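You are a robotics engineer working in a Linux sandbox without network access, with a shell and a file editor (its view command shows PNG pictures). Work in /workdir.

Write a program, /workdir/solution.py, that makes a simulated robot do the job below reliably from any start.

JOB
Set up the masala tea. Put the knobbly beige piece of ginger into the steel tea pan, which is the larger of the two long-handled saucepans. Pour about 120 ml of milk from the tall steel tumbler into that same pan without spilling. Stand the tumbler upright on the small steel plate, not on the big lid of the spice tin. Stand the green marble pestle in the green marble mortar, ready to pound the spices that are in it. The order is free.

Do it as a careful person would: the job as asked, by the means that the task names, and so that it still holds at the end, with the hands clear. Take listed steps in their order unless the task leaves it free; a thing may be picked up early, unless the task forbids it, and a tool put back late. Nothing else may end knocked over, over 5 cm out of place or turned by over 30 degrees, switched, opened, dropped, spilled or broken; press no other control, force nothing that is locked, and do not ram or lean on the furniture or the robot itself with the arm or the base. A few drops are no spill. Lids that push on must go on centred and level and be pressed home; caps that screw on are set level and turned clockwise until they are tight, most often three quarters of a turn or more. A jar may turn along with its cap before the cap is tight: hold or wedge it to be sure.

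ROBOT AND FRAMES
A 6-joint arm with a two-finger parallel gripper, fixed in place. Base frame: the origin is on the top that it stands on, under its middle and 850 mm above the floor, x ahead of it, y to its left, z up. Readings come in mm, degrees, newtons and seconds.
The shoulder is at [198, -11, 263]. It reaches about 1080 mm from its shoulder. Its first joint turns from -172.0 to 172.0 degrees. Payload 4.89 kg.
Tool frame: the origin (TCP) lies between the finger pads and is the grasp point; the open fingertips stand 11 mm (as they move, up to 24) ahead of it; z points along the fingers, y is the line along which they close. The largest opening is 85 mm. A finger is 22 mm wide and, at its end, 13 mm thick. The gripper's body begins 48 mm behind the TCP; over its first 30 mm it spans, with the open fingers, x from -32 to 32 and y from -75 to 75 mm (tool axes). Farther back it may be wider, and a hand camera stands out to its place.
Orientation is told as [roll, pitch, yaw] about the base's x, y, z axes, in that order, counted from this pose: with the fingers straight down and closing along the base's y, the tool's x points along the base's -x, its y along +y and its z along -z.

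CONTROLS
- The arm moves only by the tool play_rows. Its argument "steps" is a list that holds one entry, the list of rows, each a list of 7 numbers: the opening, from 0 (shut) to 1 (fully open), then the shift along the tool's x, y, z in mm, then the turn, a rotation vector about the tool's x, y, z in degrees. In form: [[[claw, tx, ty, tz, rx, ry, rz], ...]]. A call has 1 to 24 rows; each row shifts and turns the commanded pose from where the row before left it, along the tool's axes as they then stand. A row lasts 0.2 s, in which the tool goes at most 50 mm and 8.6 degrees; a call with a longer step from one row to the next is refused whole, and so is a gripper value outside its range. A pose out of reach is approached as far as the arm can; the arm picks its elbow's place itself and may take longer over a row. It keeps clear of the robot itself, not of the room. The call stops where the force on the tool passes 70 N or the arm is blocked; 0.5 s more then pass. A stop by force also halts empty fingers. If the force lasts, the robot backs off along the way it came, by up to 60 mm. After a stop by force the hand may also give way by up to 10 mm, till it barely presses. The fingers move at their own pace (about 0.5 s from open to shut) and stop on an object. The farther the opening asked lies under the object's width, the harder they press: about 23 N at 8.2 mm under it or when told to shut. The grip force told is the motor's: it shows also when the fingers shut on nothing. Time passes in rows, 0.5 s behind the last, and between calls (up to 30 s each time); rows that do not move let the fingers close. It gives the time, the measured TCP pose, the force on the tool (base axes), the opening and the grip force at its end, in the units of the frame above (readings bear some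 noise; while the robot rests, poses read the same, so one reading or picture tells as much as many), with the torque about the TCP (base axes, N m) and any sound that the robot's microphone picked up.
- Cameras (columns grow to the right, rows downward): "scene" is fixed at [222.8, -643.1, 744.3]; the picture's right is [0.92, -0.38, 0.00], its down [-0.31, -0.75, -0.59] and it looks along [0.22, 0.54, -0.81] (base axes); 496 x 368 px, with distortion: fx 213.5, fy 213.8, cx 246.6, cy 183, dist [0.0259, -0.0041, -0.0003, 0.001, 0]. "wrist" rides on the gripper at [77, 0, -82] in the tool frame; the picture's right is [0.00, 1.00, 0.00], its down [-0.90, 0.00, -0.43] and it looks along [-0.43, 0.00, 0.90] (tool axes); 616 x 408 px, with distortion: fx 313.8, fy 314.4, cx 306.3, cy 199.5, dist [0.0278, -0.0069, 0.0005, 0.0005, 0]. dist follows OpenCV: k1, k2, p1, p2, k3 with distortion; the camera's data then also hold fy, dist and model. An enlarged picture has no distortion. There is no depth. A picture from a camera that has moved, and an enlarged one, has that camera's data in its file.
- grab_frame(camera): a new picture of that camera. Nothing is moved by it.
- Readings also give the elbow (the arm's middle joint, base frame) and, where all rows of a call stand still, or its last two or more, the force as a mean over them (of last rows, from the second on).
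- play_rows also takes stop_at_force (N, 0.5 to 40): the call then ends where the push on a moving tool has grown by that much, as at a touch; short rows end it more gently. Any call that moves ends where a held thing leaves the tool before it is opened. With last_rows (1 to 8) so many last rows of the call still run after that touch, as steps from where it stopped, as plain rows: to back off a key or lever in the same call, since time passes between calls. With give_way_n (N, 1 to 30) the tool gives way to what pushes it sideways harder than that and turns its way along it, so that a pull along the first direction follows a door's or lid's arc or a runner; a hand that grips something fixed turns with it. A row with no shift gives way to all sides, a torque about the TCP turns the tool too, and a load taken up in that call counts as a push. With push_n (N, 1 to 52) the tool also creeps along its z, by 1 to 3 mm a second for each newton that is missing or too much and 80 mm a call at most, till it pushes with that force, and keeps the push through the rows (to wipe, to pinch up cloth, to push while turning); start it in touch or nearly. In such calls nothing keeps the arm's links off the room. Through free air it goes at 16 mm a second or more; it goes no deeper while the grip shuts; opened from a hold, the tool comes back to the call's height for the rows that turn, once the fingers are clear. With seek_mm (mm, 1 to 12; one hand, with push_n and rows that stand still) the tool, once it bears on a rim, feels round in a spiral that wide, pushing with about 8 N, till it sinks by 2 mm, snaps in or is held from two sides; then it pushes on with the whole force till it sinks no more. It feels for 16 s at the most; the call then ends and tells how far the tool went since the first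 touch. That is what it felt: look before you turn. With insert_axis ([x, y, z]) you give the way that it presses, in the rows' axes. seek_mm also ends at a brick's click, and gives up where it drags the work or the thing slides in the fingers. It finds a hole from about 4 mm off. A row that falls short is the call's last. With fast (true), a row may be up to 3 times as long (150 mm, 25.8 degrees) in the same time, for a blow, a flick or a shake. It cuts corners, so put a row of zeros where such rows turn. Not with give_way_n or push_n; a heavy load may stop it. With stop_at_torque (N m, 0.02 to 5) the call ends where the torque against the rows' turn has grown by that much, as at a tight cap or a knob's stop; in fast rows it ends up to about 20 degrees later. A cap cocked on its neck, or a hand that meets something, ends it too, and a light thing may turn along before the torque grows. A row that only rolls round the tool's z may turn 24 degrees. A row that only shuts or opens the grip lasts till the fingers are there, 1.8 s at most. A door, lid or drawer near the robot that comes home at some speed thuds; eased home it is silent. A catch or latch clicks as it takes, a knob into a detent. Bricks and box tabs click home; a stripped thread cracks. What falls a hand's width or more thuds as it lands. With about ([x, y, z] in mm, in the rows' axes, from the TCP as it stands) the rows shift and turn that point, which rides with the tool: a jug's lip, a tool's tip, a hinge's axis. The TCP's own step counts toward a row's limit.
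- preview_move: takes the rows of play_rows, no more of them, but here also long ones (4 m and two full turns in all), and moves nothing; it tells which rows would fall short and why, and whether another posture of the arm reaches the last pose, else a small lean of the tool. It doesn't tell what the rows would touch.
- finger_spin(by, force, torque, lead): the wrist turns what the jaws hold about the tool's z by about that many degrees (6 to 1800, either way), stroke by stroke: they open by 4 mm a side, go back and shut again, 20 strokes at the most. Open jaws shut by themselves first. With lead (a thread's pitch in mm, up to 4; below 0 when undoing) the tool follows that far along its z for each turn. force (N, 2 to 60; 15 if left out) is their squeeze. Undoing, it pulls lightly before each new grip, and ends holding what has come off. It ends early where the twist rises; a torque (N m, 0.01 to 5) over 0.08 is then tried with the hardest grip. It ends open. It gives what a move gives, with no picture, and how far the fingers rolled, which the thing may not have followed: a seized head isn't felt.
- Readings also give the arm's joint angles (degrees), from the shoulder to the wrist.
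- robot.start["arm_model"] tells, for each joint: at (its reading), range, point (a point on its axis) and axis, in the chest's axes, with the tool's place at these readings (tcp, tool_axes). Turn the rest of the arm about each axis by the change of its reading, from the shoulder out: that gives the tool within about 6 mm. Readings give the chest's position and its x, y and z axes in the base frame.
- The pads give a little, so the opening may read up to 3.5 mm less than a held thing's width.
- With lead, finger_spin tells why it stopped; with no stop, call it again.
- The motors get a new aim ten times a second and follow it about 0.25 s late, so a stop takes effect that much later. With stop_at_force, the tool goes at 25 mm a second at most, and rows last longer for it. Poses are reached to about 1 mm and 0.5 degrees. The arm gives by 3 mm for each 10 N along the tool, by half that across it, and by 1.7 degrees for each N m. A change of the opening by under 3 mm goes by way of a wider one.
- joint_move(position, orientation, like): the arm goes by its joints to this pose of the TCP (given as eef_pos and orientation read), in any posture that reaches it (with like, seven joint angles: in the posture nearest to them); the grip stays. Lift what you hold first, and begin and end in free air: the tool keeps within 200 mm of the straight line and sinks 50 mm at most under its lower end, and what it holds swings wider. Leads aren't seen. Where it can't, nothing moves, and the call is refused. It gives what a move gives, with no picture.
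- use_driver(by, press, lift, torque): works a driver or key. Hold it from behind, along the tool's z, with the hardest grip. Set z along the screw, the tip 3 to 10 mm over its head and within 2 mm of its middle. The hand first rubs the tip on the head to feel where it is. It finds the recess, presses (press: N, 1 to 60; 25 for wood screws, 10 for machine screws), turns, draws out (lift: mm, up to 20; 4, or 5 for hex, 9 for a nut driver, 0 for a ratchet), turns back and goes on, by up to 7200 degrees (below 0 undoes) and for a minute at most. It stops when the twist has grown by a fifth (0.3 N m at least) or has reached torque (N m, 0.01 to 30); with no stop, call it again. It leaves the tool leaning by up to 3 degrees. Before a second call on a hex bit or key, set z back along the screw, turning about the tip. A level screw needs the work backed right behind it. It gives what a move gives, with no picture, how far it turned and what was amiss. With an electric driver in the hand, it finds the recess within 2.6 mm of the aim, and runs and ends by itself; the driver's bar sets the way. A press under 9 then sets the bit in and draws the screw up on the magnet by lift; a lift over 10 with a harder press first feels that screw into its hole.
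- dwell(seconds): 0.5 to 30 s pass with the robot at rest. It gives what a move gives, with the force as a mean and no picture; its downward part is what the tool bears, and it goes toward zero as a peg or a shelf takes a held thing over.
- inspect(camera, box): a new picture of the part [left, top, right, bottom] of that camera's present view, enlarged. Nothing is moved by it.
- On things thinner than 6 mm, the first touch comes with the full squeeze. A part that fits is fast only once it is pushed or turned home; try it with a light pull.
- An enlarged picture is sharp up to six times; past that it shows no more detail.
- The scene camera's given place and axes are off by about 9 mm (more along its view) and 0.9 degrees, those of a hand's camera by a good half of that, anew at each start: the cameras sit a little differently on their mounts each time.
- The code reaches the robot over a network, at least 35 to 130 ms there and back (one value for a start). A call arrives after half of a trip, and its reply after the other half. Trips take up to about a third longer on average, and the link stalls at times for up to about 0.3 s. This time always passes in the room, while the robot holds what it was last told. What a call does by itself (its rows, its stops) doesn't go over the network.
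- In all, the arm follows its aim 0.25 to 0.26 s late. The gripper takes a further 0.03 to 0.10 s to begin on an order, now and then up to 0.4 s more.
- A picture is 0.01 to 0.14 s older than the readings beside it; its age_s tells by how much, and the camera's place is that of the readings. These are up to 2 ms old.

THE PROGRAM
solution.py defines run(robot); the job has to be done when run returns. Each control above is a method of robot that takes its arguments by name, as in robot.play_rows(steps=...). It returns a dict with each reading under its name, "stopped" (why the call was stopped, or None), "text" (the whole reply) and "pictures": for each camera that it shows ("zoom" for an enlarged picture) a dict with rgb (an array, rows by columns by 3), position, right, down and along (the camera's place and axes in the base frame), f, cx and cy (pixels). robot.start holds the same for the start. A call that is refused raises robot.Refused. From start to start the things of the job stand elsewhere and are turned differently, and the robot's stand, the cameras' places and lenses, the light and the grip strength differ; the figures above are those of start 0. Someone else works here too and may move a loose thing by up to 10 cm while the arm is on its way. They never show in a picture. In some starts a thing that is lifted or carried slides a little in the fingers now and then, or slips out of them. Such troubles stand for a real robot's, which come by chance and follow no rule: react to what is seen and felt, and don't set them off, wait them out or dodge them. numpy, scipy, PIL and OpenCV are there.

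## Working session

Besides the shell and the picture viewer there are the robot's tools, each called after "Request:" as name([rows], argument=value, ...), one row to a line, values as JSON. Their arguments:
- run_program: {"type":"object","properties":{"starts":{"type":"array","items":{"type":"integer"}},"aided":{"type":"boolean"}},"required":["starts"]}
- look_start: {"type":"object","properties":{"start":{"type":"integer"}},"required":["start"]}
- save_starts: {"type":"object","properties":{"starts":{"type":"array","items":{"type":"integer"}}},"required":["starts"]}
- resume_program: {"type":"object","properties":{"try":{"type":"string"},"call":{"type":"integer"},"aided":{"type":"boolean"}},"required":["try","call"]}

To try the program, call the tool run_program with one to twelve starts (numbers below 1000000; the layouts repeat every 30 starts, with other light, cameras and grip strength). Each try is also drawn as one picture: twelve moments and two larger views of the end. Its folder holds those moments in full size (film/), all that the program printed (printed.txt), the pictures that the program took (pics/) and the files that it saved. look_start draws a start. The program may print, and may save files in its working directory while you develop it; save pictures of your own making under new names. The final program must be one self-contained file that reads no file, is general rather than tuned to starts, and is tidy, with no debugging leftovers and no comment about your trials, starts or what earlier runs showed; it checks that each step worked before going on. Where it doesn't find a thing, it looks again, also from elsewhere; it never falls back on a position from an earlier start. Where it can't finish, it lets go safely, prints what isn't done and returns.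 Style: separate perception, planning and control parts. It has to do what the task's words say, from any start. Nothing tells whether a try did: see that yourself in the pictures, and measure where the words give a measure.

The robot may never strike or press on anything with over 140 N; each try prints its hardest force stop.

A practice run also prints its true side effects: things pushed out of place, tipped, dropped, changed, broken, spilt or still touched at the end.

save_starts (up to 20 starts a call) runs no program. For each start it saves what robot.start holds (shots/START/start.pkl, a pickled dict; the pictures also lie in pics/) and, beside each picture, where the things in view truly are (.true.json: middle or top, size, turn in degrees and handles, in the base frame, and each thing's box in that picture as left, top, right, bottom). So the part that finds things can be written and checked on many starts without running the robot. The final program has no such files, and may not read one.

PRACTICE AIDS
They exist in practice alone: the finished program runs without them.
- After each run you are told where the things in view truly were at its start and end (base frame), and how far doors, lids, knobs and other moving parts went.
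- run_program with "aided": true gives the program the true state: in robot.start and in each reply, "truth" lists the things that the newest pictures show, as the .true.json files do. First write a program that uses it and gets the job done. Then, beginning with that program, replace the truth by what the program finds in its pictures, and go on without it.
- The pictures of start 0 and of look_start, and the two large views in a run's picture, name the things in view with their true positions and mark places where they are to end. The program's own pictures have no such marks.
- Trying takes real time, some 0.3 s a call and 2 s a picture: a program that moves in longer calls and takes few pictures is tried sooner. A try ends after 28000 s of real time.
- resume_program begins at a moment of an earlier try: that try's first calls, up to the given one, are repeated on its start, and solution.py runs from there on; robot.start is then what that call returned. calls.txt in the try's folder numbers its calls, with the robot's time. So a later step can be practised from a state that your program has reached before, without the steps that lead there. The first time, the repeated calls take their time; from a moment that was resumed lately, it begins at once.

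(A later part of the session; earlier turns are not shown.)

```bash
cd /workdir; for s in 94 92 93; do echo "== $s"; grep -v -E "miss|confirm.*True|survey" runs/017_start$s/dbg.txt | cut -c1-420; done
```

```text
== 94
[42] take pestle [783.9  13.   27.2 136.5  42. ] w29.2 hold foot[53.4 -1.2 63.9] up-47.9
yaw 48.0
   T hover [-27.5 -33.4 124. ] tilt 89 yaw -93.0 [73.0, 175.0] foot [-28.6 -32.9  74.4] F [0.1, -0.4, -2.5] w 29.2
[51] touch_down 54.71 [ 695.8 -145.1]
   T top [-27.5 -35.4 105. ] tilt 89 yaw -95.0 [54.0, 155.0] foot [-28.7 -34.5  54.7] F [0.2, 0.4, -0.7] w 29.2
[56] touch_down 21.10 [ 713.5 -102.7]
   T down [-10.5   7.6  71. ] tilt 89 yaw -94.0 [21.0, 122.0] foot [-11.    7.9  21.1] F [-0.4, -0.2, 1.2] w 29.2
t: 115.1
eef_pos: [743.3, -111.2, 104.7]
orientation: [-0.3, -47.9, -131.6]
wrist_force: [-1.2, 1.8, 2.4]
ft_torque: [0.1, 0.11, -0.02]
width: 29.2
gripper_force: 33.3
joint angles: [-8.0, 57.1, 0.0, 59.4, 84.7, 128.0, 134.9]
elbow: [414.3, -43.5, 492.4]
joints allow a turn about the tool's z of: [40.0, -310.0]
chest position: [0.0, 0.1, 262.9]
chest axes: [[1.0, 0.0, 0.0001], [0.0, 1.0, 0.0], [-0.0001, 0.0, 1.0]]
   T rub True [ 10.5 -10.4  72. ] tilt 89 yaw -84.0 [21.0, 123.0] foot [10.  -8.9 21.5] F [-1.9, 0.9, 1.9] w 29.2
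   T rub True [-9.5  8.6 70. ] tilt 89 yaw -99.0 [20.0, 121.0] foot [-10.3   8.9  20.1] F [0.4, -1.2, 1.1] w 29.2
   T rub True [ 10.5 -10.4  72. ] tilt 89 yaw -92.0 [21.0, 123.0] foot [10.2 -9.4 21.7] F [0.0, 0.1, 2.0] w 29.2
   T rub True [ 0.5 -0.4 72. ] tilt 89 yaw -94.0 [21.0, 123.0] foot [ 0.4 -0.3 21.4] F [-0.2, 0.1, -0.3] w 29.2
[68] touch_down 21.10 [718.1 -96.1]
   T down [-5.5 13.6 71. ] tilt 89 yaw -95.0 [21.0, 122.0] foot [-6.4 14.5 21.1] F [0.4, 0.3, 0.6] w 29.2
   T rub True [14.5 -5.4 74. ] tilt 90 yaw -62.0 [23.0, 125.0] foot [13.4 -4.7 23.4] F [-2.5, 0.8, 2.4] w 29.2
   T rub True [-5.5 12.6 70. ] tilt 90 yaw -83.0 [20.0, 121.0] foot [-6.4 13.1 20.3] F [0.0, 0.4, -1.3] w 29.2
   T rub True [15.5 -6.4 72. ] tilt 90 yaw -65.0 [21.0, 122.0] foot [14.6 -5.3 21.1] F [-1.4, -0.7, 0.7] w 29.2
   T rub True [ 5.5  3.6 70. ] tilt 90 yaw -78.0 [19.0, 121.0] foot [ 4.2  4.7 19.4] F [-0.4, 0.2, -2.2] w 29.2
[82] touch_down 21.80 [ 711.7 -105. ]
   T down [-12.5   4.6  72. ] tilt 90 yaw -85.0 [21.0, 123.0] foot [-12.8   5.5  21.8] F [0.6, -0.5, -0.1] w 29.2
   T rub True [  6.5 -14.4  72. ] tilt 89 yaw -80.0 [21.0, 123.0] foot [  5.3 -13.6  21.3] F [-0.7, 2.2, 0.7] w 29.2
   T rub True [-11.5   2.6  69. ] tilt 90 yaw -133.0 [19.0, 120.0] foot [-12.    3.5  19.1] F [2.8, -2.4, 1.2] w 29.2
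   T rub True [  5.5 -13.4  68. ] tilt 89 yaw -96.0 [17.0, 119.0] foot [  4.5 -12.8  18. ] F [-0.5, 2.3, 2.9] w 29.2
   T rub True [-2.5 -6.4 68. ] tilt 89 yaw -106.0 [17.0, 119.0] foot [-3.  -5.8 17.3] F [-0.1, -1.4, 0.1] w 29.2
   T open [-2.5 -5.4 68. ] tilt 90 yaw -84.0 [17.0, 118.0] foot  F [0.1, 0.9, 0.2] w 44.1
   T out [-2.5 -5.4 68. ] tilt 90 yaw -84.0 [17.0, 118.0] foot  F [-0.5, 0.2, 0.2] w 44.1
[105] find_pestle_in_mortar [ 721.8 -113.6   68.5] az0 el90 0.07 pic10
[105] pestle_stands True
== 92
[45] take pestle [ 498.4 -477.6   27.2   55.2   42. ] w29.5 hold foot[48.4  0.6 59.7] up-47.8
yaw 216.0
   T hover [ 36.9  25.4 123. ] tilt 90 yaw 32.0 [72.0, 174.0] foot [36.4 25.9 74.2] F [0.8, 0.1, -2.2] w 29.5
[55] touch_down 55.69 [ 474.9 -354.5]
   T top [ 35.9  26.4 105. ] tilt 90 yaw 31.0 [54.0, 155.0] foot [35.9 26.9 55.7] F [0.4, 0.7, 0.8] w 29.5
[60] touch_down 22.00 [ 447.9 -392.4]
   T down [  8.9 -11.6  72. ] tilt 90 yaw 19.0 [22.0, 123.0] foot [  8.8 -11.   22. ] F [-0.1, 1.1, 0.6] w 29.5
t: 112.5
eef_pos: [422.0, -378.0, 97.9]
orientation: [0.0, -48.1, 36.2]
wrist_force: [0.7, 0.1, 0.8]
mean force: [1.15, -0.44, 1.19]
ft_torque: [0.02, -0.03, -0.02]
width: 29.5
gripper_force: 30.9
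joint angles: [-80.6, 29.6, 0.0, 117.3, 120.3, 48.3, -127.0]
elbow: [100.1, -205.9, 633.9]
chest position: [-0.1, 0.1, 262.7]
chest axes: [[1.0, 0.0, 0.0], [0.0, 1.0, 0.0], [0.0, 0.0, 1.0]]
   T rub True [-7.1 10.4 71. ] tilt 90 yaw 44.0 [20.0, 121.0] foot [-7.5 11.  20.3] F [0.2, 0.7, 0.9] w 29.5
   T rub True [  7.9 -11.6  71. ] tilt 90 yaw 10.0 [20.0, 121.0] foot [  7.5 -10.8  20.3] F [-1.8, 0.4, 1.5] w 29.5
   T rub True [-6.1 10.4 68. ] tilt 89 yaw 56.0 [17.0, 119.0] foot [-6.3 10.7 17.4] F [1.2, -1.7, 2.9] w 29.5
   T rub True [-0.1  1.4 68. ] tilt 89 yaw 33.0 [17.0, 119.0] foot [-0.2  1.3 17.3] F [0.0, -0.4, -0.5] w 29.5
   T open [-1.1  0.4 68. ] tilt 90 yaw 69.0 [17.0, 118.0] foot  F [-0.7, 0.2, -0.5] w 44.9
   T out [-1.1  0.4 68. ] tilt 90 yaw 69.0 [17.0, 118.0] foot  F [0.1, 0.2, -0.2] w 44.9
[82] find_pestle_in_mortar [ 438.7 -379.7   68.5] az0 el90 0.05 pic10
[82] pestle_stands True
== 93
[30] confirm pestle False [ 564.  -511.8   15.4] az88 el0 pic6
[35] plan_shove pestle 2 [ 562.7 -558.4   28.4   89.9   28. ] [ 527.6 -619.    28.4   89.9   28. ]
[35] plan_shove pestle 2 [ 562.7 -558.4   28.4   89.9   28. ] [ 527.6 -619.    28.4   89.9   28. ]
[62] take pestle [ 530.1 -599.2   28.    85.7   35. ] w30.1 hold foot[54.6  0.3 53.4] up-54.9
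[66] confirm mortar False [ 496.4 -492.2   54. ] az0 el90 pic11
yaw 252.0
   T hover [ 15.6  46.2 124. ] tilt 101 yaw -105.0 [71.0, 176.0] foot [14.1 43.7 74.3] F [0.7, -0.1, -2.4] w 30.1
[76] touch_down 54.96 [ 492.1 -452.7]
   T top [ 14.6  46.2 105. ] tilt 101 yaw -105.0 [52.0, 157.0] foot [13.8 43.5 55. ] F [1.0, 0.4, 0.7] w 30.1
[82] touch_down 27.64 [ 493.5 -499.1]
   T down [15.6 -0.8 78. ] tilt 101 yaw -105.0 [26.0, 131.0] foot [15.2 -2.9 27.6] F [0.3, 0.5, -1.2] w 30.1
t: 156.3
eef_pos: [461.7, -504.3, 97.8]
orientation: [-0.1, -55.2, 72.0]
wrist_force: [1.1, -1.0, 1.1]
mean force: [0.8, -0.8, 0.78]
ft_torque: [-0.02, -0.02, 0.01]
width: 30.1
gripper_force: 25.9
joint angles: [-73.9, 56.0, 0.0, 62.8, 68.8, 62.5, -158.8]
elbow: [163.1, -335.3, 498.2]
chest position: [0.0, 0.0, 262.9]
chest axes: [[1.0, 0.0, 0.0], [0.0, 1.0, 0.0], [0.0, 0.0, 1.0]]
   T rub True [-12.4   6.2  72. ] tilt 101 yaw -106.0 [20.0, 125.0] foot [-12.9   4.1  21.5] F [0.3, -0.9, 1.5] w 30.1
   T rub True [13.6 -1.8 73. ] tilt 101 yaw -104.0 [20.0, 125.0] foot [12.4 -3.5 22.1] F [-2.9, -1.1, 2.4] w 30.1
   T rub True [-11.4   6.2  72. ] tilt 101 yaw -107.0 [19.0, 125.0] foot [-12.2   4.3  21. ] F [2.3, -1.0, 0.2] w 30.1
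   T rub True [ 0.6  3.2 72. ] tilt 101 yaw -106.0 [19.0, 124.0] foot [-0.1  1.1 20.7] F [-0.1, -0.7, 0.7] w 30.1
[95] touch_down 20.77 [ 489.5 -506. ]
   T down [11.6 -7.8 72. ] tilt 101 yaw -106.0 [19.0, 124.0] foot [11.1 -9.8 20.8] F [-0.3, 0.0, 0.4] w 30.1
   T rub True [-14.4   0.2  69. ] tilt 101 yaw -107.0 [17.0, 122.0] foot [-15.   -1.4  18.6] F [1.3, -0.7, 1.6] w 30.1
   T rub True [11.6 -7.8 68. ] tilt 101 yaw -105.0 [16.0, 121.0] foot [10.5 -9.9 17.6] F [-1.7, 0.2, 1.5] w 30.1
   T rub True [-13.4   1.2  68. ] tilt 101 yaw -107.0 [16.0, 121.0] foot [-13.5  -1.1  17.7] F [2.2, -1.0, 1.2] w 30.1
   T rub True [-2.4 -2.8 68. ] tilt 101 yaw -105.0 [15.0, 121.0] foot [-3.2 -4.6 17.3] F [-0.6, -0.2, 0.7] w 30.1
   T open [ -6.4 -16.8  56. ] tilt 145 yaw -105.0 [15.0, 98.0] foot  F [0.0, -0.4, 0.1] w 43.9
   T out [ -6.4 -16.8  56. ] tilt 145 yaw -105.0 [15.0, 98.0] foot  F [-0.6, -1.5, 1.3] w 43.9
[116] find_pestle_in_mortar [ 476.7 -511.8   56. ] az-108 el39 0.09 pic14
[116] pestle_stands False
[116] TROUBLE in stand_pestle the pestle is not seen upright in the mortar [ 353.2 -573.3  100.5   32.    85.5] 85.3 stopped in row 11: the force on the tool changed by as much as was asked; the commanded pose now lies on the row's line, as far along as the tool got
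[139] find_pestle_in_mortar [ 471.9 -514.5   56. ] az-104 el39 0.06 pic18
[148] find_pestle_in_mortar [ 472.8 -511.9   56. ] az-104 el39 0.05 pic20
[148] pestle_stands False
[153] find_pestle_in_mortar [ 472.8 -511.9   56. ] az-104 el39 0.04 pic21
[158] find_pestle_in_mortar [ 472.8 -511.9   56. ] az-104 el39 0.04 pic22
[165] take pestle [ 466.2 -538.2   89.4   76.     3. ] w29.7 hold foot[62.8  0.3 68.7] up-47.8
yaw 72.0
   T hover [-17.1 -51.4 126. ] tilt 83 yaw 75.0 [74.0, 178.0] foot [-14.5 -42.7  74.4] F [-0.6, 0.1, -1.7] w 29.7
[174] touch_down 52.73 [ 462.7 -540.5]
   T top [-18.1 -52.4 104. ] tilt 83 yaw 76.0 [52.0, 156.0] foot [-15.5 -43.9  52.7] F [-0.4, 0.2, -0.4] w 29.7
[179] touch_down 22.29 [ 467.4 -493.5]
   T down [-13.1  -5.4  73. ] tilt 84 yaw 76.0 [21.0, 125.0] foot [-10.7   3.1  22.3] F [0.2, 0.1, -0.7] w 29.7
   T rub True [  9.9 -11.4  72. ] tilt 84 yaw 72.0 [20.0, 124.0] foot [11.9 -3.4 21.2] F [-2.0, 1.2, 1.7] w 29.7
   T rub True [-14.1  -4.4  72. ] tilt 84 yaw 78.0 [20.0, 124.0] foot [-11.7   3.8  21.6] F [1.8, 0.8, 1.4] w 29.7
   T rub True [  8.9 -11.4  70. ] tilt 85 yaw 69.0 [18.0, 122.0] foot [10.9 -3.3 19.6] F [-3.9, 1.9, 3.3] w 29.7
   T rub True [-2.1 -7.4 70. ] tilt 85 yaw 76.0 [18.0, 121.0] foot [ 0.9 -0.5 19.2] F [0.5, -0.3, 2.0] w 29.7
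[192] touch_down 21.30 [ 467.8 -488. ]
   T down [-13.1   1.6  72. ] tilt 85 yaw 76.0 [20.0, 123.0] foot [-10.4   8.6  21.3] F [0.5, -0.1, -0.8] w 29.7
   T rub True [12.9 -5.4 71. ] tilt 85 yaw 74.0 [19.0, 123.0] foot [14.9  1.3 20.6] F [-0.5, 1.1, 0.7] w 29.7
   T rub True [-13.1   3.6  69. ] tilt 85 yaw 79.0 [17.0, 121.0] foot [-10.3  10.1  18.4] F [2.0, 0.3, 2.1] w 29.7
   T rub True [11.9 -4.4 69. ] tilt 86 yaw 73.0 [17.0, 120.0] foot [14.1  2.6 18.3] F [-1.3, -0.2, 2.2] w 29.7
   T rub True [-0.1 -1.4 69. ] tilt 86 yaw 76.0 [17.0, 121.0] foot [ 2.6  5.5 18.6] F [-0.4, 0.5, 1.6] w 29.7
[205] touch_down 24.37 [ 462.8 -497.8]
   T down [-17.1  -6.4  75. ] tilt 88 yaw 78.0 [24.0, 126.0] foot [-15.4  -1.2  24.4] F [0.8, 0.7, 0.1] w 29.7
   T rub True [  7.9 -14.4  71. ] tilt 89 yaw 39.0 [20.0, 122.0] foot [ 9.6 -9.1 21.2] F [-3.4, 0.4, 0.2] w 29.7
   T rub True [-15.1  -5.4  69. ] tilt 91 yaw -136.0 [18.0, 120.0] foot [-13.2  -1.9  19.1] F [2.8, -0.1, 0.8] w 29.7
   T rub True [  8.9 -11.4  68. ] tilt 91 yaw -98.0 [18.0, 119.0] foot [ 9.4 -8.4 18.2] F [-3.1, 1.5, 2.4] w 29.7
   T rub True [-2.1 -9.4 68. ] tilt 91 yaw -125.0 [17.0, 119.0] foot [-0.8 -5.7 17.6] F [0.6, -0.1, 3.7] w 29.7
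   T open [-1.1 -8.4 68. ] tilt 90 yaw 147.0 [17.0, 118.0] foot  F [-1.4, -0.6, 0.5] w 44.0
   T out [-1.1 -8.4 68. ] tilt 90 yaw 147.0 [17.0, 118.0] foot  F [0.0, -0.8, -0.2] w 44.0
[227] find_pestle_in_mortar [ 478.2 -501.7   68.5] az0 el90 0.05 pic25
[227] pestle_stands True
```

```bash
cd /workdir; ls; ls src dev runs | head -120; wc -l src/*
```

```text
dev
pics
runs
shots
solution.py
src
src_v13
start0
tab.py
dev:
base.py
build.sh
cam.py
data.py
debug.py
e1.py
e2.py
e3.py
e4.py
e5.py
e6.py
e7.py
kin.py
layouts.py
lg.py
mont.py
t_c2.py
t_counter.py
t_dbg.py
t_firm.py
t_mor.py
t_mor2.py
t_mor3.py
t_ov.py
t_plan.py
t_rim.py
t_rim2.py
t_see.py
x_pestle.py

runs:
002_start1
004_start0
005_start19
006_start0
007_start0
008_start0
009_start0
010_start12
010_start3
011_start31
011_start34
011_start35
011_start37
011_start40
011_start42
011_start45
011_start51
011_start56
011_start57
012_start60
013_start61
013_start62
013_start63
013_start64
013_start65
013_start66
013_start67
013_start68
013_start69
013_start70
013_start71
013_start72
014_start69
015_start19
016_start92
016_start93
016_start94
016_start95
017_start92
017_start93
017_start94

src:
p0_head.py
p1_see.py
p2_plan.py
p3_control.py
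p4_job.py
  139 src/p0_head.py
  573 src/p1_see.py
  454 src/p2_plan.py
  119 src/p3_control.py
  457 src/p4_job.py
 1742 total
```

```bash
cd /workdir; cat src/p0_head.py; cat src/p3_control.py
```

```text
"""Set up the masala tea: ginger and milk into the pan, tumbler on the plate, pestle in the mortar.

Units are mm, degrees and newtons, in the robot's base frame (the worktop is z = 0).
A hand pose is [x, y, z, yaw, pitch], always with the fingers closing along a level line:
yaw is the compass direction of the hand camera's side, and pitch swings the fingers from
straight down toward that side (so the camera is on top when the pitch is positive).

Parts: geometry, perception, planning, control, and the job's steps.
"""
from collections import namedtuple
from itertools import product

import cv2
import numpy as np
from scipy import ndimage, optimize, signal
from scipy.spatial.transform import Rotation

# ======================================================================================
# Geometry: the shapes of the things, and frames
# ======================================================================================

Rim = namedtuple("Rim", "radius height")
RIMS = {                                    # in the order in which they are searched for
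    "mortar": Rim(38.2, 54.0),              # its inner edge
    "pan": Rim(75.5, 209.0),                # the large saucepan, standing on its burner
    "tin": Rim(105.0, 57.5),
    "tumbler": Rim(39.7, 104.5),
    "plate": Rim(58.6, 12.5),
    "cup": Rim(31.5, 30.5),
}
WORKTOP_DEPTH = 745.0
PAN_FLOOR = 127.0
PLATE_FLOOR = 4.0
MORTAR_RADIUS, MORTAR_TOP_RADIUS, MORTAR_FLOOR = 52.0, 45.0, 17.0
STOVE_HALF, STOVE_TOP = (299.0, 165.0), 85.0
STOVE_MIDDLE = (144.0, -11.0)               # from the pan's burner: along the worktop, and inward
STOVE_KNOBS = ((-17.0, -175.0), (253.0, -183.0))
TUMBLER_FOOT, TUMBLER_WEIGHT = 30.0, 0.84
TUMBLER_INSIDE = (29.2, 37.8, 103.0)        # radius at the bottom, radius at the lip, depth
GINGER_HEIGHT = 14.0
PESTLE_HALF, PESTLE_RADIUS = 50.5, 15.4
PESTLE_PROFILE = np.array([                 # (distance from the middle toward the knob, radius)
    (-50.5, 11.0), (-48.5, 14.7), (-40.0, 15.2), (-18.0, 15.4), (10.0, 14.8), (34.0, 12.8),
    (38.0, 13.2), (41.0, 15.0), (45.0, 15.0), (48.5, 11.5), (50.5, 5.0)])
PESTLE_LEANING = (51.0, 15.8, 56.0)         # against the mortar's rim: its tilt, its middle's offset and height

MILK_ML = 120.0
MILK_N_PER_ML = 1.03e-3 * 9.81

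UP = np.array([0.0, 0.0, 1.0])
FINGERS_DOWN = np.diag([-1.0, 1.0, -1.0])
CAMERA_IN_HAND = np.array([77.0, 0.0, -82.0])
CAMERA_TILT = 25.5
MAX_OPENING = 85.0


def sind(deg):
    return np.sin(np.radians(deg))


def cosd(deg):
    return np.cos(np.radians(deg))


def wrap(deg):
    return (deg + 180.0) % 360.0 - 180.0


def unit(v):
    return v / np.linalg.norm(v, axis=-1, keepdims=True)


def heading(deg):
    """The level unit vector(s) with this compass direction."""
    return np.stack([cosd(deg), sind(deg), np.zeros_like(deg, dtype=float)], -1)


def bearing(v):
    """The compass direction of a vector."""
    return np.degrees(np.arctan2(v[..., 1], v[..., 0]))


def at_height(point, z):
    return np.array([point[0], point[1], z], float)


def apart(a, b):
    """The level distance between two points."""
    return float(np.hypot(a[0] - b[0], a[1] - b[1]))


def angle_between(a, b):
    return float(np.degrees(np.arccos(np.clip(a @ b, -1, 1))))


def turn(rotvec):
    return Rotation.from_rotvec(rotvec, degrees=True).as_matrix()


def make_pose(point, yaw, pitch):
    return np.array([*point, yaw, pitch], float)


def pose_axes(pose):
    """The tool's x, y and z axes, as columns, of one pose or of many."""
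    side, pitch = heading(pose[..., 3]), pose[..., 4, None]
    x = side * cosd(pitch) + UP * sind(pitch)
    z = side * sind(pitch) - UP * cosd(pitch)
    return np.stack([x, np.cross(z, x), z], -1)


def shifted(pose, shift):
    return pose + [*shift, 0.0, 0.0]


def backed_off(pose, distance):
    """The pose drawn back along its fingers."""
    return shifted(pose, -distance * pose_axes(pose)[:, 2])


def pose_with(point_in_hand, target, yaw, pitch):
    """The pose that brings a point which rides with the hand to the target."""
    pose = make_pose(target, yaw, pitch)
    return shifted(pose, -pose_axes(pose) @ point_in_hand)


def circle(centre, axis, radius, count):
    """Points round a circle, and their outward directions."""
    a = unit(np.cross(axis, [1.0, 0.0, 0.0] if abs(axis[0]) < 0.8 else UP))
    angles = np.linspace(0, 360, count, endpoint=False)[:, None]
    outward = a * cosd(angles) + np.cross(axis, a) * sind(angles)
    return centre + radius * outward, outward


def fingertip(opening):
    """How far the fingertips stand ahead of the tool's origin at this opening."""
    return np.sqrt(57.15 ** 2 - (opening / 2 - 5.2) ** 2) - 32.3


# ======================================================================================
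# Control: rows for the arm, the grip, weighing and pictures
# ======================================================================================

MOST_ROWS = 24


class Arm:
    """Plays paths of hand poses, and keeps the latest readings."""

    def __init__(self, robot):
        self.robot = robot
        self.reading = robot.start
        self.opening = MAX_OPENING
        self.aim = self.frame

    @property
    def frame(self):
        """The tool's measured place and axes."""
        axes = Rotation.from_euler("xyz", self.reading["orientation"], degrees=True).as_matrix()
        return np.array(self.reading["eef_pos"], float), axes @ FINGERS_DOWN

    @property
    def pose(self):
        place, axes = self.frame
        yaw = bearing(axes[:, 1]) + 90
        return make_pose(place, yaw, np.degrees(np.arctan2(axes[:, 2] @ heading(yaw), -axes[2, 2])))

    @property
    def width(self):
        return self.reading["width"]

    def rows(self, poses):
        """The commanded frames from the present one through these poses, and the rows between them."""
        aims = [self.aim] + [(pose[:3], pose_axes(pose)) for pose in poses]
        rows = [[self.opening / MAX_OPENING, *axes.T @ (new_place - place),
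                 *Rotation.from_matrix(axes.T @ new_axes).as_rotvec(degrees=True)]
                for (place, axes), (new_place, new_axes) in zip(aims, aims[1:])]
        return aims, np.array(rows).tolist()

    def reaches(self, path):
        """Whether the robot's own preview finds nothing in the way of this path."""
        poses = path[np.linspace(0, len(path) - 1, min(len(path), MOST_ROWS)).round().astype(int)]
        return "would fall short" not in self.robot.preview_move(steps=[self.rows(poses)[1]])

    def play(self, poses, **options):
        """Plays one row for each pose; False if the arm stopped short of the last."""
        for first in range(0, len(poses), MOST_ROWS):
            aims, rows = self.rows(poses[first:first + MOST_ROWS])
            self.reading = self.robot.play_rows(steps=[rows], **options)
            self.aim, stopped = aims[-1], self.reading["stopped"]
            if stopped or self.miss(self.aim).max() > 2:
                self.rest()
                distance, angle = self.miss(self.aim)
                self.take_aim(min(aims, key=lambda aim: self.miss(aim) @ [1, 3])[1])
                if stopped or distance > 20 or angle > 5:
                    return False
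        return True

    def miss(self, aim):
        """How far the tool is from a frame: the distance and the angle."""
        place, axes = self.frame
        return np.array([np.linalg.norm(place - aim[0]), np.degrees(Rotation.from_matrix(axes.T @ aim[1]).magnitude())])

    def take_aim(self, axes):
        """Goes on from where the tool is; with these commanded axes, unless it is turned off them."""
        self.aim = self.frame[0], axes
        if self.miss(self.aim)[1] > 1.0:
            self.aim = self.frame

    def follow(self, path, step=36.0, angle=6.0, **options):
        """Follows a path of close poses, easing in and out, by at most step and angle a row."""
        path = np.array(path)
        path[:, 3] = np.unwrap(path[:, 3], period=360)
        change = np.diff(path, axis=0)
        joints = np.nan_to_num(np.abs(np.diff(solve_arm(path)[0], axis=0))).max(1)
        cost = np.max([np.linalg.norm(change[:, :3], axis=1) / step,
                       np.linalg.norm(change[:, 3:], axis=1) / angle, joints / 10], 0)
        cost = np.concatenate([[0], np.cumsum(cost + 1e-9)])
        count = int(np.ceil(cost[-1] + 1.4))
        calls = -(-count // MOST_ROWS)
        pace = np.ones((calls, -(-count // calls) + (calls > 1)))[:, :MOST_ROWS]
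        pace[:, [0, -1]] = 0.4
        marks = np.cumsum(pace) / pace.sum() * cost[-1]
        poses = np.column_stack([np.interp(marks, cost, column) for column in path.T])
        return all(self.play(part, **options) for part in np.split(poses, calls))

    def line(self, pose, step=16.0, angle=4.0, **options):
        return self.follow(straight(self.pose, pose), step, angle, **options)

    def settle(self, pose):
        """Comes to rest and takes out what is left of the error to a pose just moved to."""
        self.rest()
        if np.linalg.norm(self.frame[0] - pose[:3]) > 0.7:
            self.take_aim(self.aim[1])
            self.play([pose, pose])

    def rest(self, seconds=0.5):
        self.reading = self.robot.dwell(seconds=seconds)

    def grip(self, opening, gently=False):
        """Sets the opening, at once or in small steps."""
        count = max(int(abs(opening - self.width) / 3.3), 1) if gently else 1
        steps = np.clip(np.linspace(self.width, opening, count + 1)[1:] / MAX_OPENING, 0, 1)
        self.opening = opening
        self.reading = self.robot.play_rows(steps=[[[step] + [0.0] * 6 for step in steps.tolist()]])

    def weigh(self):
        """The downward load on the tool, as a mean over a minute."""
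        loads = []
        for _ in range(2):
            self.rest(30.0)
            loads.append(-self.reading["mean force"][2])
        return np.mean(loads)

    def picture(self, camera="wrist"):
        self.reading = {**self.reading, **self.robot.grab_frame(camera=camera)}
        return self.reading["pictures"][camera]
```

```bash
cd /workdir; cat src/p4_job.py
```

```text
# ======================================================================================
# The job
# ======================================================================================

Grip = namedtuple("Grip", "grasps opening least most release")  # widths: to enter, when held, to let go
GRIPS = {
    "ginger": Grip(ginger_grasps, 46.0, 10.0, 31.0, 36.0),
    "tumbler": Grip(tumbler_grasps, MAX_OPENING, 60.0, 80.0, MAX_OPENING),
    "pestle": Grip(pestle_grasps, 39.0, 22.0, 35.0, 44.0),
}
POUR_LAG = (0.8, 0.014)     # the tilt that a brisk pour needs beyond the brim-full one: degrees, and more for each ml
MILK_ENOUGH = MILK_ML - 7.0
SURVEY_SHIFTS = (0.0, 30.0, -30.0, 60.0, -15.0)     # one for each attempt at a step


class Trouble(Exception):
    """A step cannot go on as planned."""


class Cook:
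    """Does the steps of the job, and checks each of them."""

    def __init__(self, robot):
        self.robot, self.arm, self.kitchen = robot, Arm(robot), Kitchen()
        self.hold = self.taken_from = self.milk = self.tare = None
        self.poured = 0.0

    # ---------------------------------------------------------------- moving

    def room(self, *without):
        return Room(self.kitchen, without)

    def go(self, paths):
        """Travels to the beginning of the first of these paths that can be reached, and gives it."""
        shape = hand_shape(max(self.arm.width, self.arm.opening), self.hold)
        for path, route in ways_to(self.room(), self.arm.pose, paths, shape):
            if self.arm.reaches(np.vstack([route, path])):
                arrived = self.arm.follow(route, step=40.0 if self.hold is None else 26.0)
                self.check_grip()
                if not arrived:
                    raise Trouble("the arm was stopped on its way")
                return path
        raise Trouble("there is no clear way")

    def move(self, pose, step=16.0, **options):
        arrived = self.arm.line(pose, step, **options)
        self.check_grip()
        if not arrived:
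            raise Trouble("the hand was stopped")

    def touch_down(self, lowest, step=0.7):
        """Lowers the held thing till it touches, and gives the height of its foot; None if it never does."""
        pose = self.arm.pose
        drops = np.arange(0.0, self.foot()[2] - lowest, step) + step
        touched = not self.arm.play([shifted(pose, -drop * UP) for drop in drops], stop_at_force=2.0)
        self.check_grip()
        return self.foot()[2] if touched else None

    def foot(self):
        place, axes = self.arm.frame
        return place + axes @ self.hold.foot

    # ---------------------------------------------------------------- looking

    def snap(self):
        self.arm.rest()
        return self.kitchen.view(self.arm.picture(), self.arm.frame[1])

    def look(self, target, distance, yaw=None, slant=0.0, subject=None, earlier=()):
        """A picture of the target, from the wished side or else from the nearest one that will do."""
        options = view_options(self.room(subject), target, distance, self.arm.pose[3] if yaw is None else yaw,
                               slant, self.hold, yaw is not None, [view.eye for view in earlier])
        self.go(rank(self.room(), options, hand_shape(self.arm.width, self.hold)))
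        return self.snap()

    def find_worktop(self):
        """Looks down toward the marble things, or all round, till the worktop's edges are seen."""
        marble = find_marble(View(self.arm.picture("scene")))
        directions = [] if marble is None else [bearing(marble - SHOULDER)]
        views = []
        for direction in directions + [-40.0, -10.0, -70.0, 20.0]:
            target = at_height(SHOULDER, 0) + 480 * heading(direction)
            views += [self.look(target, 600, direction + side) for side in (180, 90)]
            self.kitchen.read_counter(views)
            if self.kitchen.counter is not None:
                return views
        raise Trouble("the worktop is not seen")

    def survey(self, aside):
        """Looks over the worktop from several sides, and finds all things anew."""
        kitchen = self.kitchen
        self.open_hand()
        views = self.find_worktop() if kitchen.counter is None else []
        counter = kitchen.counter
        along, inward = bearing(counter.along), bearing(counter.inward)
        for u, v, distance, yaw, slant in ((510, 350, 560, along + 180, 0), (560, 90, 560, inward, 0),
                                           (900, 300, 560, along + 180, -18), (860, 220, 560, along + 40, 15)):
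            views.append(self.look(counter.point(u + aside, counter.front + v), distance, yaw + aside, slant))
        kitchen.read_survey(views)

    def locate(self, name):
        """Sees the thing from near by, following it up if it is not where it was."""
        kitchen, views = self.kitchen, []
        if name not in kitchen.things:
            raise Trouble(f"the {name} is not seen")
        near = 240.0 if self.hold is None else 290.0
        for distance in (near, near + 130, near, near + 130, near):
            views.append(self.look(kitchen.place(name), distance, subject=name, earlier=views))
            if kitchen.confirm(views[-1], name):
                return views[-1]
            kitchen.search(views[-2:], name)
        raise Trouble(f"the {name} is not seen")

    def arrive(self, name, plan, weigh=False):
        """Goes to the beginning of a planned path, and gives the path once the thing is seen at its end."""
        for _ in range(4):
            planned = self.kitchen.place(name)
            path = self.go(plan())
            if weigh:
                self.tare = self.arm.weigh()
            view = self.snap()
            if self.kitchen.confirm(view, name):
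                return shifted(path, self.kitchen.place(name) - planned)
            self.kitchen.search([view], name)
            self.locate(name)
        raise Trouble(f"the {name} is not where it was")

    # ---------------------------------------------------------------- holding

    def check_grip(self):
        if self.hold is not None and not GRIPS[self.hold.name].least < self.arm.width < GRIPS[self.hold.name].most:
            name, self.hold = self.hold.name, None
            raise Trouble(f"the {name} is not in the hand")

    def see_tumbler_in_hand(self):
        """Measures how the tumbler sits in the fingers now; False if the picture does not show it."""
        view = self.snap()
        self.check_grip()
        hold, support = find_held_tumbler(view, self.arm.frame, self.hold)
        if support > 0.5:
            self.hold = hold
        return support > 0.5

    def open_hand(self, opening=MAX_OPENING):
        if abs(self.arm.opening - opening) > 0.5:
            self.arm.grip(opening)

    def reach_in(self, first, last):
        """Goes the last stretch toward a thing, and back again if the hand touches anything."""
        self.move(first)
        if not self.arm.line(last, 5.0, stop_at_force=5.0):
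            self.arm.line(first)
            raise Trouble("the hand touched something on its way in")
        self.arm.settle(last)

    def shove_free(self, name):
        """If no firm grasp has room, first brings the thing along the worktop to where one has."""
        kitchen, grip = self.kitchen, GRIPS[name]
        shape = hand_shape(grip.opening)

        def plan():
            return plan_shove(self.room(name), kitchen.counter, name, kitchen.things[name], shape)

        if (kitchen.place(name)[2] > 20 or rank(self.room(name), grip.grasps(kitchen.things[name], True), shape,
                                                ROOM_TO_GRASP) or not plan()):
            return
        path = self.arrive(name, plan)
        first, down, end = path[[0, 4, -2]]
        if name == "ginger":
            self.open_hand(RAKE_OPENING)
        self.reach_in(first, down)
        if name == "pestle":
            self.arm.grip(grip.least, gently=True)
        self.arm.line(shifted(end, UP), 5.0, stop_at_force=12.0)
        if name == "pestle":
            self.arm.grip(grip.opening, gently=True)
        way = at_height(self.arm.pose - down, 0)
        self.move(shifted(first, way), 8.0)
        self.open_hand(grip.opening)
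        centre, axis = kitchen.things[name]
        kitchen.things[name] = Piece(centre + way - (name == "ginger") * 16 * unit(way), axis)
        self.locate(name)

    def take(self, name, weigh=False):
        """Grasps the thing and lifts it clear."""
        kitchen, grip = self.kitchen, GRIPS[name]
        self.locate(name)
        self.open_hand(grip.opening)
        if name != "tumbler":
            self.shove_free(name)
        shape = hand_shape(grip.opening)
        path = self.arrive(name, lambda: rank(self.room(name), grip.grasps(kitchen.things[name]), shape), weigh)
        self.reach_in(path[0], path[-1])
        centre, axis = kitchen.things.pop(name)
        place, axes = self.arm.frame
        foot = centre - {"tumbler": RIMS["tumbler"].height, "pestle": PESTLE_HALF, "ginger": 0.0}[name] * axis
        self.arm.grip(grip.least, gently=True)
        self.arm.grip(0.0)
        self.hold, self.taken_from = Hold(name, axes.T @ (foot - place), axes.T @ axis), (foot, path)
        self.check_grip()
        self.move(shifted(path[-1], 25 * UP) if name == "tumbler" else path[0], 8.0)

    def let_go(self, way_out):
        """Opens gradually and backs out."""
        name, self.hold = self.hold.name, None
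        self.arm.grip(GRIPS[name].release, gently=True)
        self.move(way_out, 10.0)

    def stand_tumbler(self, foot):
        """Stands the held tumbler with its foot at that point, unless it touches at another height."""
        path = self.go(rank(self.room(), stand_options(self.hold, foot, 45), hand_shape(MAX_OPENING)))
        self.see_tumbler_in_hand()
        self.move(standing(self.hold, foot + 16 * UP, path[0, 3]), 8.0, stop_at_force=3.0)
        height = self.touch_down(foot[2] - 8, 1.1)
        if height is None or height > foot[2] + 5:
            self.move(path[0])
            return False
        self.let_go(backed_off(self.arm.pose, 100))
        self.kitchen.things["tumbler"] = Piece(foot + RIMS["tumbler"].height * UP, UP)
        return True

    def put_back(self):
        """Puts the held thing down where it was taken from."""
        foot, path = self.taken_from
        if self.hold.name == "tumbler":
            if not self.stand_tumbler(foot):
                raise Trouble("the tumbler's place is not free")
        else:
            self.go([path])
            self.arm.line(path[-1], 4.0, stop_at_force=3.0)
            self.let_go(path[0])

    def recover(self):
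        """After a trouble: sets down what is still held, and lifts the hand out of the way."""
        try:
            self.arm.rest()
            self.check_grip()
            if self.hold is not None:
                self.put_back()
        except (Trouble, self.robot.Refused):
            if self.hold is not None:
                self.set_down_here()
        pose = self.arm.pose
        ways = [(0.0, [backed_off(pose, 70)]), (0.0, [shifted(pose, 70 * UP)])]
        for path in rank(self.room(), ways, hand_shape(self.arm.width))[:1]:
            self.arm.line(path[0], stop_at_force=10.0)

    def set_down_here(self):
        """The last resort: lowers the held thing onto what is under it, and opens."""
        if self.kitchen.counter.holds(self.foot(), 30):
            self.arm.line(shifted(self.arm.pose, -(self.foot()[2] + 3) * UP), 3.0, stop_at_force=3.0)
            name, self.hold = self.hold.name, None
            self.arm.grip(GRIPS[name].release, gently=True)

    # ---------------------------------------------------------------- the ginger

    def ginger_in_pan(self):
        views = []
        self.locate("pan")
        for _ in range(2):
            views.append(self.look(at_height(self.kitchen.place("pan"), PAN_FLOOR), 300, subject="pan", earlier=views))
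            if self.kitchen.ginger_is_in_pan(views[-1]):
                return True
        return False

    def add_ginger(self):
        kitchen = self.kitchen
        if "ginger" not in kitchen.things and self.ginger_in_pan():
            return
        self.locate("pan")
        self.take("ginger")
        path = self.arrive("pan", lambda: rank(self.room(), ginger_releases(kitchen.place("pan"), self.hold),
                                               hand_shape(GRIPS["ginger"].release, self.hold)))
        self.move(path[0])
        self.arm.line(path[-1], 5.0, stop_at_force=4.0)
        self.check_grip()
        self.let_go(path[0])
        self.open_hand()
        if not self.ginger_in_pan():
            raise Trouble("the ginger is not seen in the pan")

    # ---------------------------------------------------------------- the milk and the tumbler

    def take_tumbler(self):
        """Takes the tumbler, and weighs the milk in it."""
        self.take("tumbler", weigh=True)
        self.milk = (self.arm.weigh() - self.tare - TUMBLER_WEIGHT) / MILK_N_PER_ML
        if not self.see_tumbler_in_hand():
            raise Trouble("the tumbler is not seen in the hand")

    def tilt(self, spot, yaw, first, last):
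        poses = [pour_pose(self.hold, spot, yaw, tilt) for tilt in np.linspace(first, last, 12)]
        self.move(poses[0])
        if not self.arm.follow(poses, 16.0, 4.0):
            raise Trouble("the hand was stopped")

    def pour_once(self, millilitres, extra_tilt):
        """Pours about that much in one brisk tilt, and gives the weighed amount."""
        kitchen, arm = self.kitchen, self.arm
        lag = POUR_LAG[0] + POUR_LAG[1] * millilitres + extra_tilt
        brim, full_tilt = tilt_holding(self.milk), tilt_holding(self.milk - millilitres) + lag
        self.see_tumbler_in_hand()
        path = self.arrive("pan", lambda: rank(self.room(), pour_options(self.hold, kitchen.place("pan"), full_tilt + 3),
                                               hand_shape(arm.width, self.hold)), weigh=True)
        yaw = path[0, 3]
        spot = at_height(path[-1, :3] + pose_axes(path[-1]) @ lip_of(self.hold), RIMS["pan"].height)
        self.see_tumbler_in_hand()
        self.tilt(spot, yaw, CARRY_TILT, brim - 12)
        if not self.see_tumbler_in_hand():
            raise Trouble("the tumbler is not seen in the hand")
        self.move(pour_pose(self.hold, spot, yaw, brim - 8))
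        tilts = np.concatenate([np.linspace(brim - 8, full_tilt, 15)[1:], np.full(5, full_tilt),
                                full_tilt - 7.0 * np.arange(1, 6)])
        self.poured += millilitres
        if not arm.play([pour_pose(self.hold, spot, yaw, tilt) for tilt in tilts]):
            raise Trouble("the hand was stopped while pouring")
        self.tilt(spot, yaw, tilts[-1], CARRY_TILT)
        arm.rest(2.0)
        self.move(path[0])
        amount = (self.tare - arm.weigh()) / MILK_N_PER_ML
        self.poured += amount - millilitres
        self.milk -= amount
        return amount

    def pour_milk(self):
        if self.poured >= MILK_ENOUGH:
            return
        self.take_tumbler()
        extra_tilt = 0.0
        for _ in range(5):
            amount = self.pour_once(min(MILK_ML - self.poured, self.milk), extra_tilt)
            if self.poured >= MILK_ENOUGH:
                return
            extra_tilt += 1.2 * (amount < 4)
        raise Trouble("too little milk came out")

    def tumbler_on_plate(self):
        kitchen = self.kitchen
        self.locate("tumbler")
        if "plate" not in kitchen.things or apart(kitchen.place("tumbler"), kitchen.place("plate")) > 40:
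            return False
        view = self.look(kitchen.place("tumbler"), 380, subject="tumbler")
        return kitchen.confirm(view, "plate") and apart(kitchen.place("tumbler"), kitchen.place("plate")) < 14

    def park_tumbler(self):
        if self.hold is None:
            if self.tumbler_on_plate():
                return
            self.locate("plate")
            self.take("tumbler")
        for _ in range(3):
            self.locate("plate")
            if self.stand_tumbler(at_height(self.kitchen.place("plate"), PLATE_FLOOR)):
                break
        else:
            raise Trouble("the tumbler does not come down on the plate")
        if not self.tumbler_on_plate():
            raise Trouble("the tumbler is not seen on the plate")

    # ---------------------------------------------------------------- the pestle

    def pestle_stands(self):
        """Whether the pestle is upright in the mortar, as seen from two sides."""
        kitchen = self.kitchen
        views = [self.locate("mortar")]
        views.append(self.look(kitchen.place("mortar"), 260, self.arm.pose[3] + 80, 30.0, "mortar", views))
        pestle, misfit = find_pestle_in_mortar(views, kitchen.place("mortar"))
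        if misfit < 0.16:
            kitchen.things["pestle"] = pestle
        return misfit < 0.16 and angle_between(pestle.axis, UP) < 15

    def sweep_in(self, floor, yaw, side):
        """Sets the pestle down toward one side of the floor and works it to the middle; gives its height."""
        if not self.arm.line(standing(self.hold, floor + 13 * heading(yaw + side) + 11 * UP, yaw), 3.0,
                             stop_at_force=3.0):
            return None
        for offset in (13, 9, 5, 2, 0):
            beside = at_height(floor + offset * heading(yaw + side), self.foot()[2] + 0.8)
            self.arm.line(standing(self.hold, beside, yaw), 1.0, stop_at_force=4.0)
            height = self.touch_down(MORTAR_FLOOR - 5)
            if height is None:
                break
        return height

    def bed_pestle(self):
        """Brings the held pestle down to the mortar's floor, edging the spices aside. False if it misses.

        A touch on the mortar's top first tells how far the pestle stands out of the hand.
        """
        mortar = self.kitchen.place("mortar")
        floor = at_height(mortar, MORTAR_FLOOR)
        path = self.go(rank(self.room(), bed_options(self.hold, mortar), hand_shape(GRIPS["pestle"].release)))
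        yaw = path[0, 3]
        top = self.touch_down(mortar[2] - 18)
        if top is not None:
            self.hold = self.hold._replace(foot=self.hold.foot - (top - mortar[2]) * self.hold.axis)
            self.move(shifted(self.arm.pose, 12 * UP))
            self.move(standing(self.hold, mortar + 12 * UP, yaw))
            for side in (90, -90, 0, 180):
                height = self.sweep_in(floor, yaw, side)
                if height is None:
                    break
                if height < MORTAR_FLOOR + 1.8 or side == 180:
                    return True
                self.move(shifted(self.arm.pose, 8 * UP), 4.0)
        self.move(shifted(self.arm.pose, (mortar[2] + 30 - self.foot()[2]) * UP))
        return False

    def stand_pestle(self):
        kitchen = self.kitchen
        if "mortar" not in kitchen.things:
            raise Trouble("the mortar is not seen")
        if "pestle" not in kitchen.things or apart(kitchen.place("pestle"), kitchen.place("mortar")) < MORTAR_RADIUS:
            if self.pestle_stands():
                return
        self.take("pestle")
        for _ in range(3):
            self.locate("mortar")
            if self.bed_pestle():
                break
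        else:
            raise Trouble("the pestle does not come down in the mortar")
        self.let_go(backed_off(self.arm.pose, 100))
        kitchen.things["pestle"] = Piece(at_height(kitchen.place("mortar"), MORTAR_FLOOR + PESTLE_HALF), UP)
        self.open_hand()
        if not self.pestle_stands():
            raise Trouble("the pestle is not seen upright in the mortar")

    # ---------------------------------------------------------------- all steps

    def attempt(self, step):
        """Does the step, beginning afresh after each trouble. Gives the last trouble if it fails."""
        for aside in SURVEY_SHIFTS:
            try:
                if self.hold is None:
                    self.survey(aside)
                step()
                return None
            except (Trouble, self.robot.Refused) as error:
                trouble = str(error)
                self.recover()
        return trouble


def run(robot):
    cook = Cook(robot)
    steps = {
        "putting the ginger into the pan": cook.add_ginger,
        "pouring the milk": cook.pour_milk,
        "standing the tumbler on the plate": cook.park_tumbler,
        "standing the pestle in the mortar": cook.stand_pestle,
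    }
    for name, step in steps.items():
        trouble = cook.attempt(step)
        if trouble:
            print(f"Not done: {name}, as {trouble}.")
```

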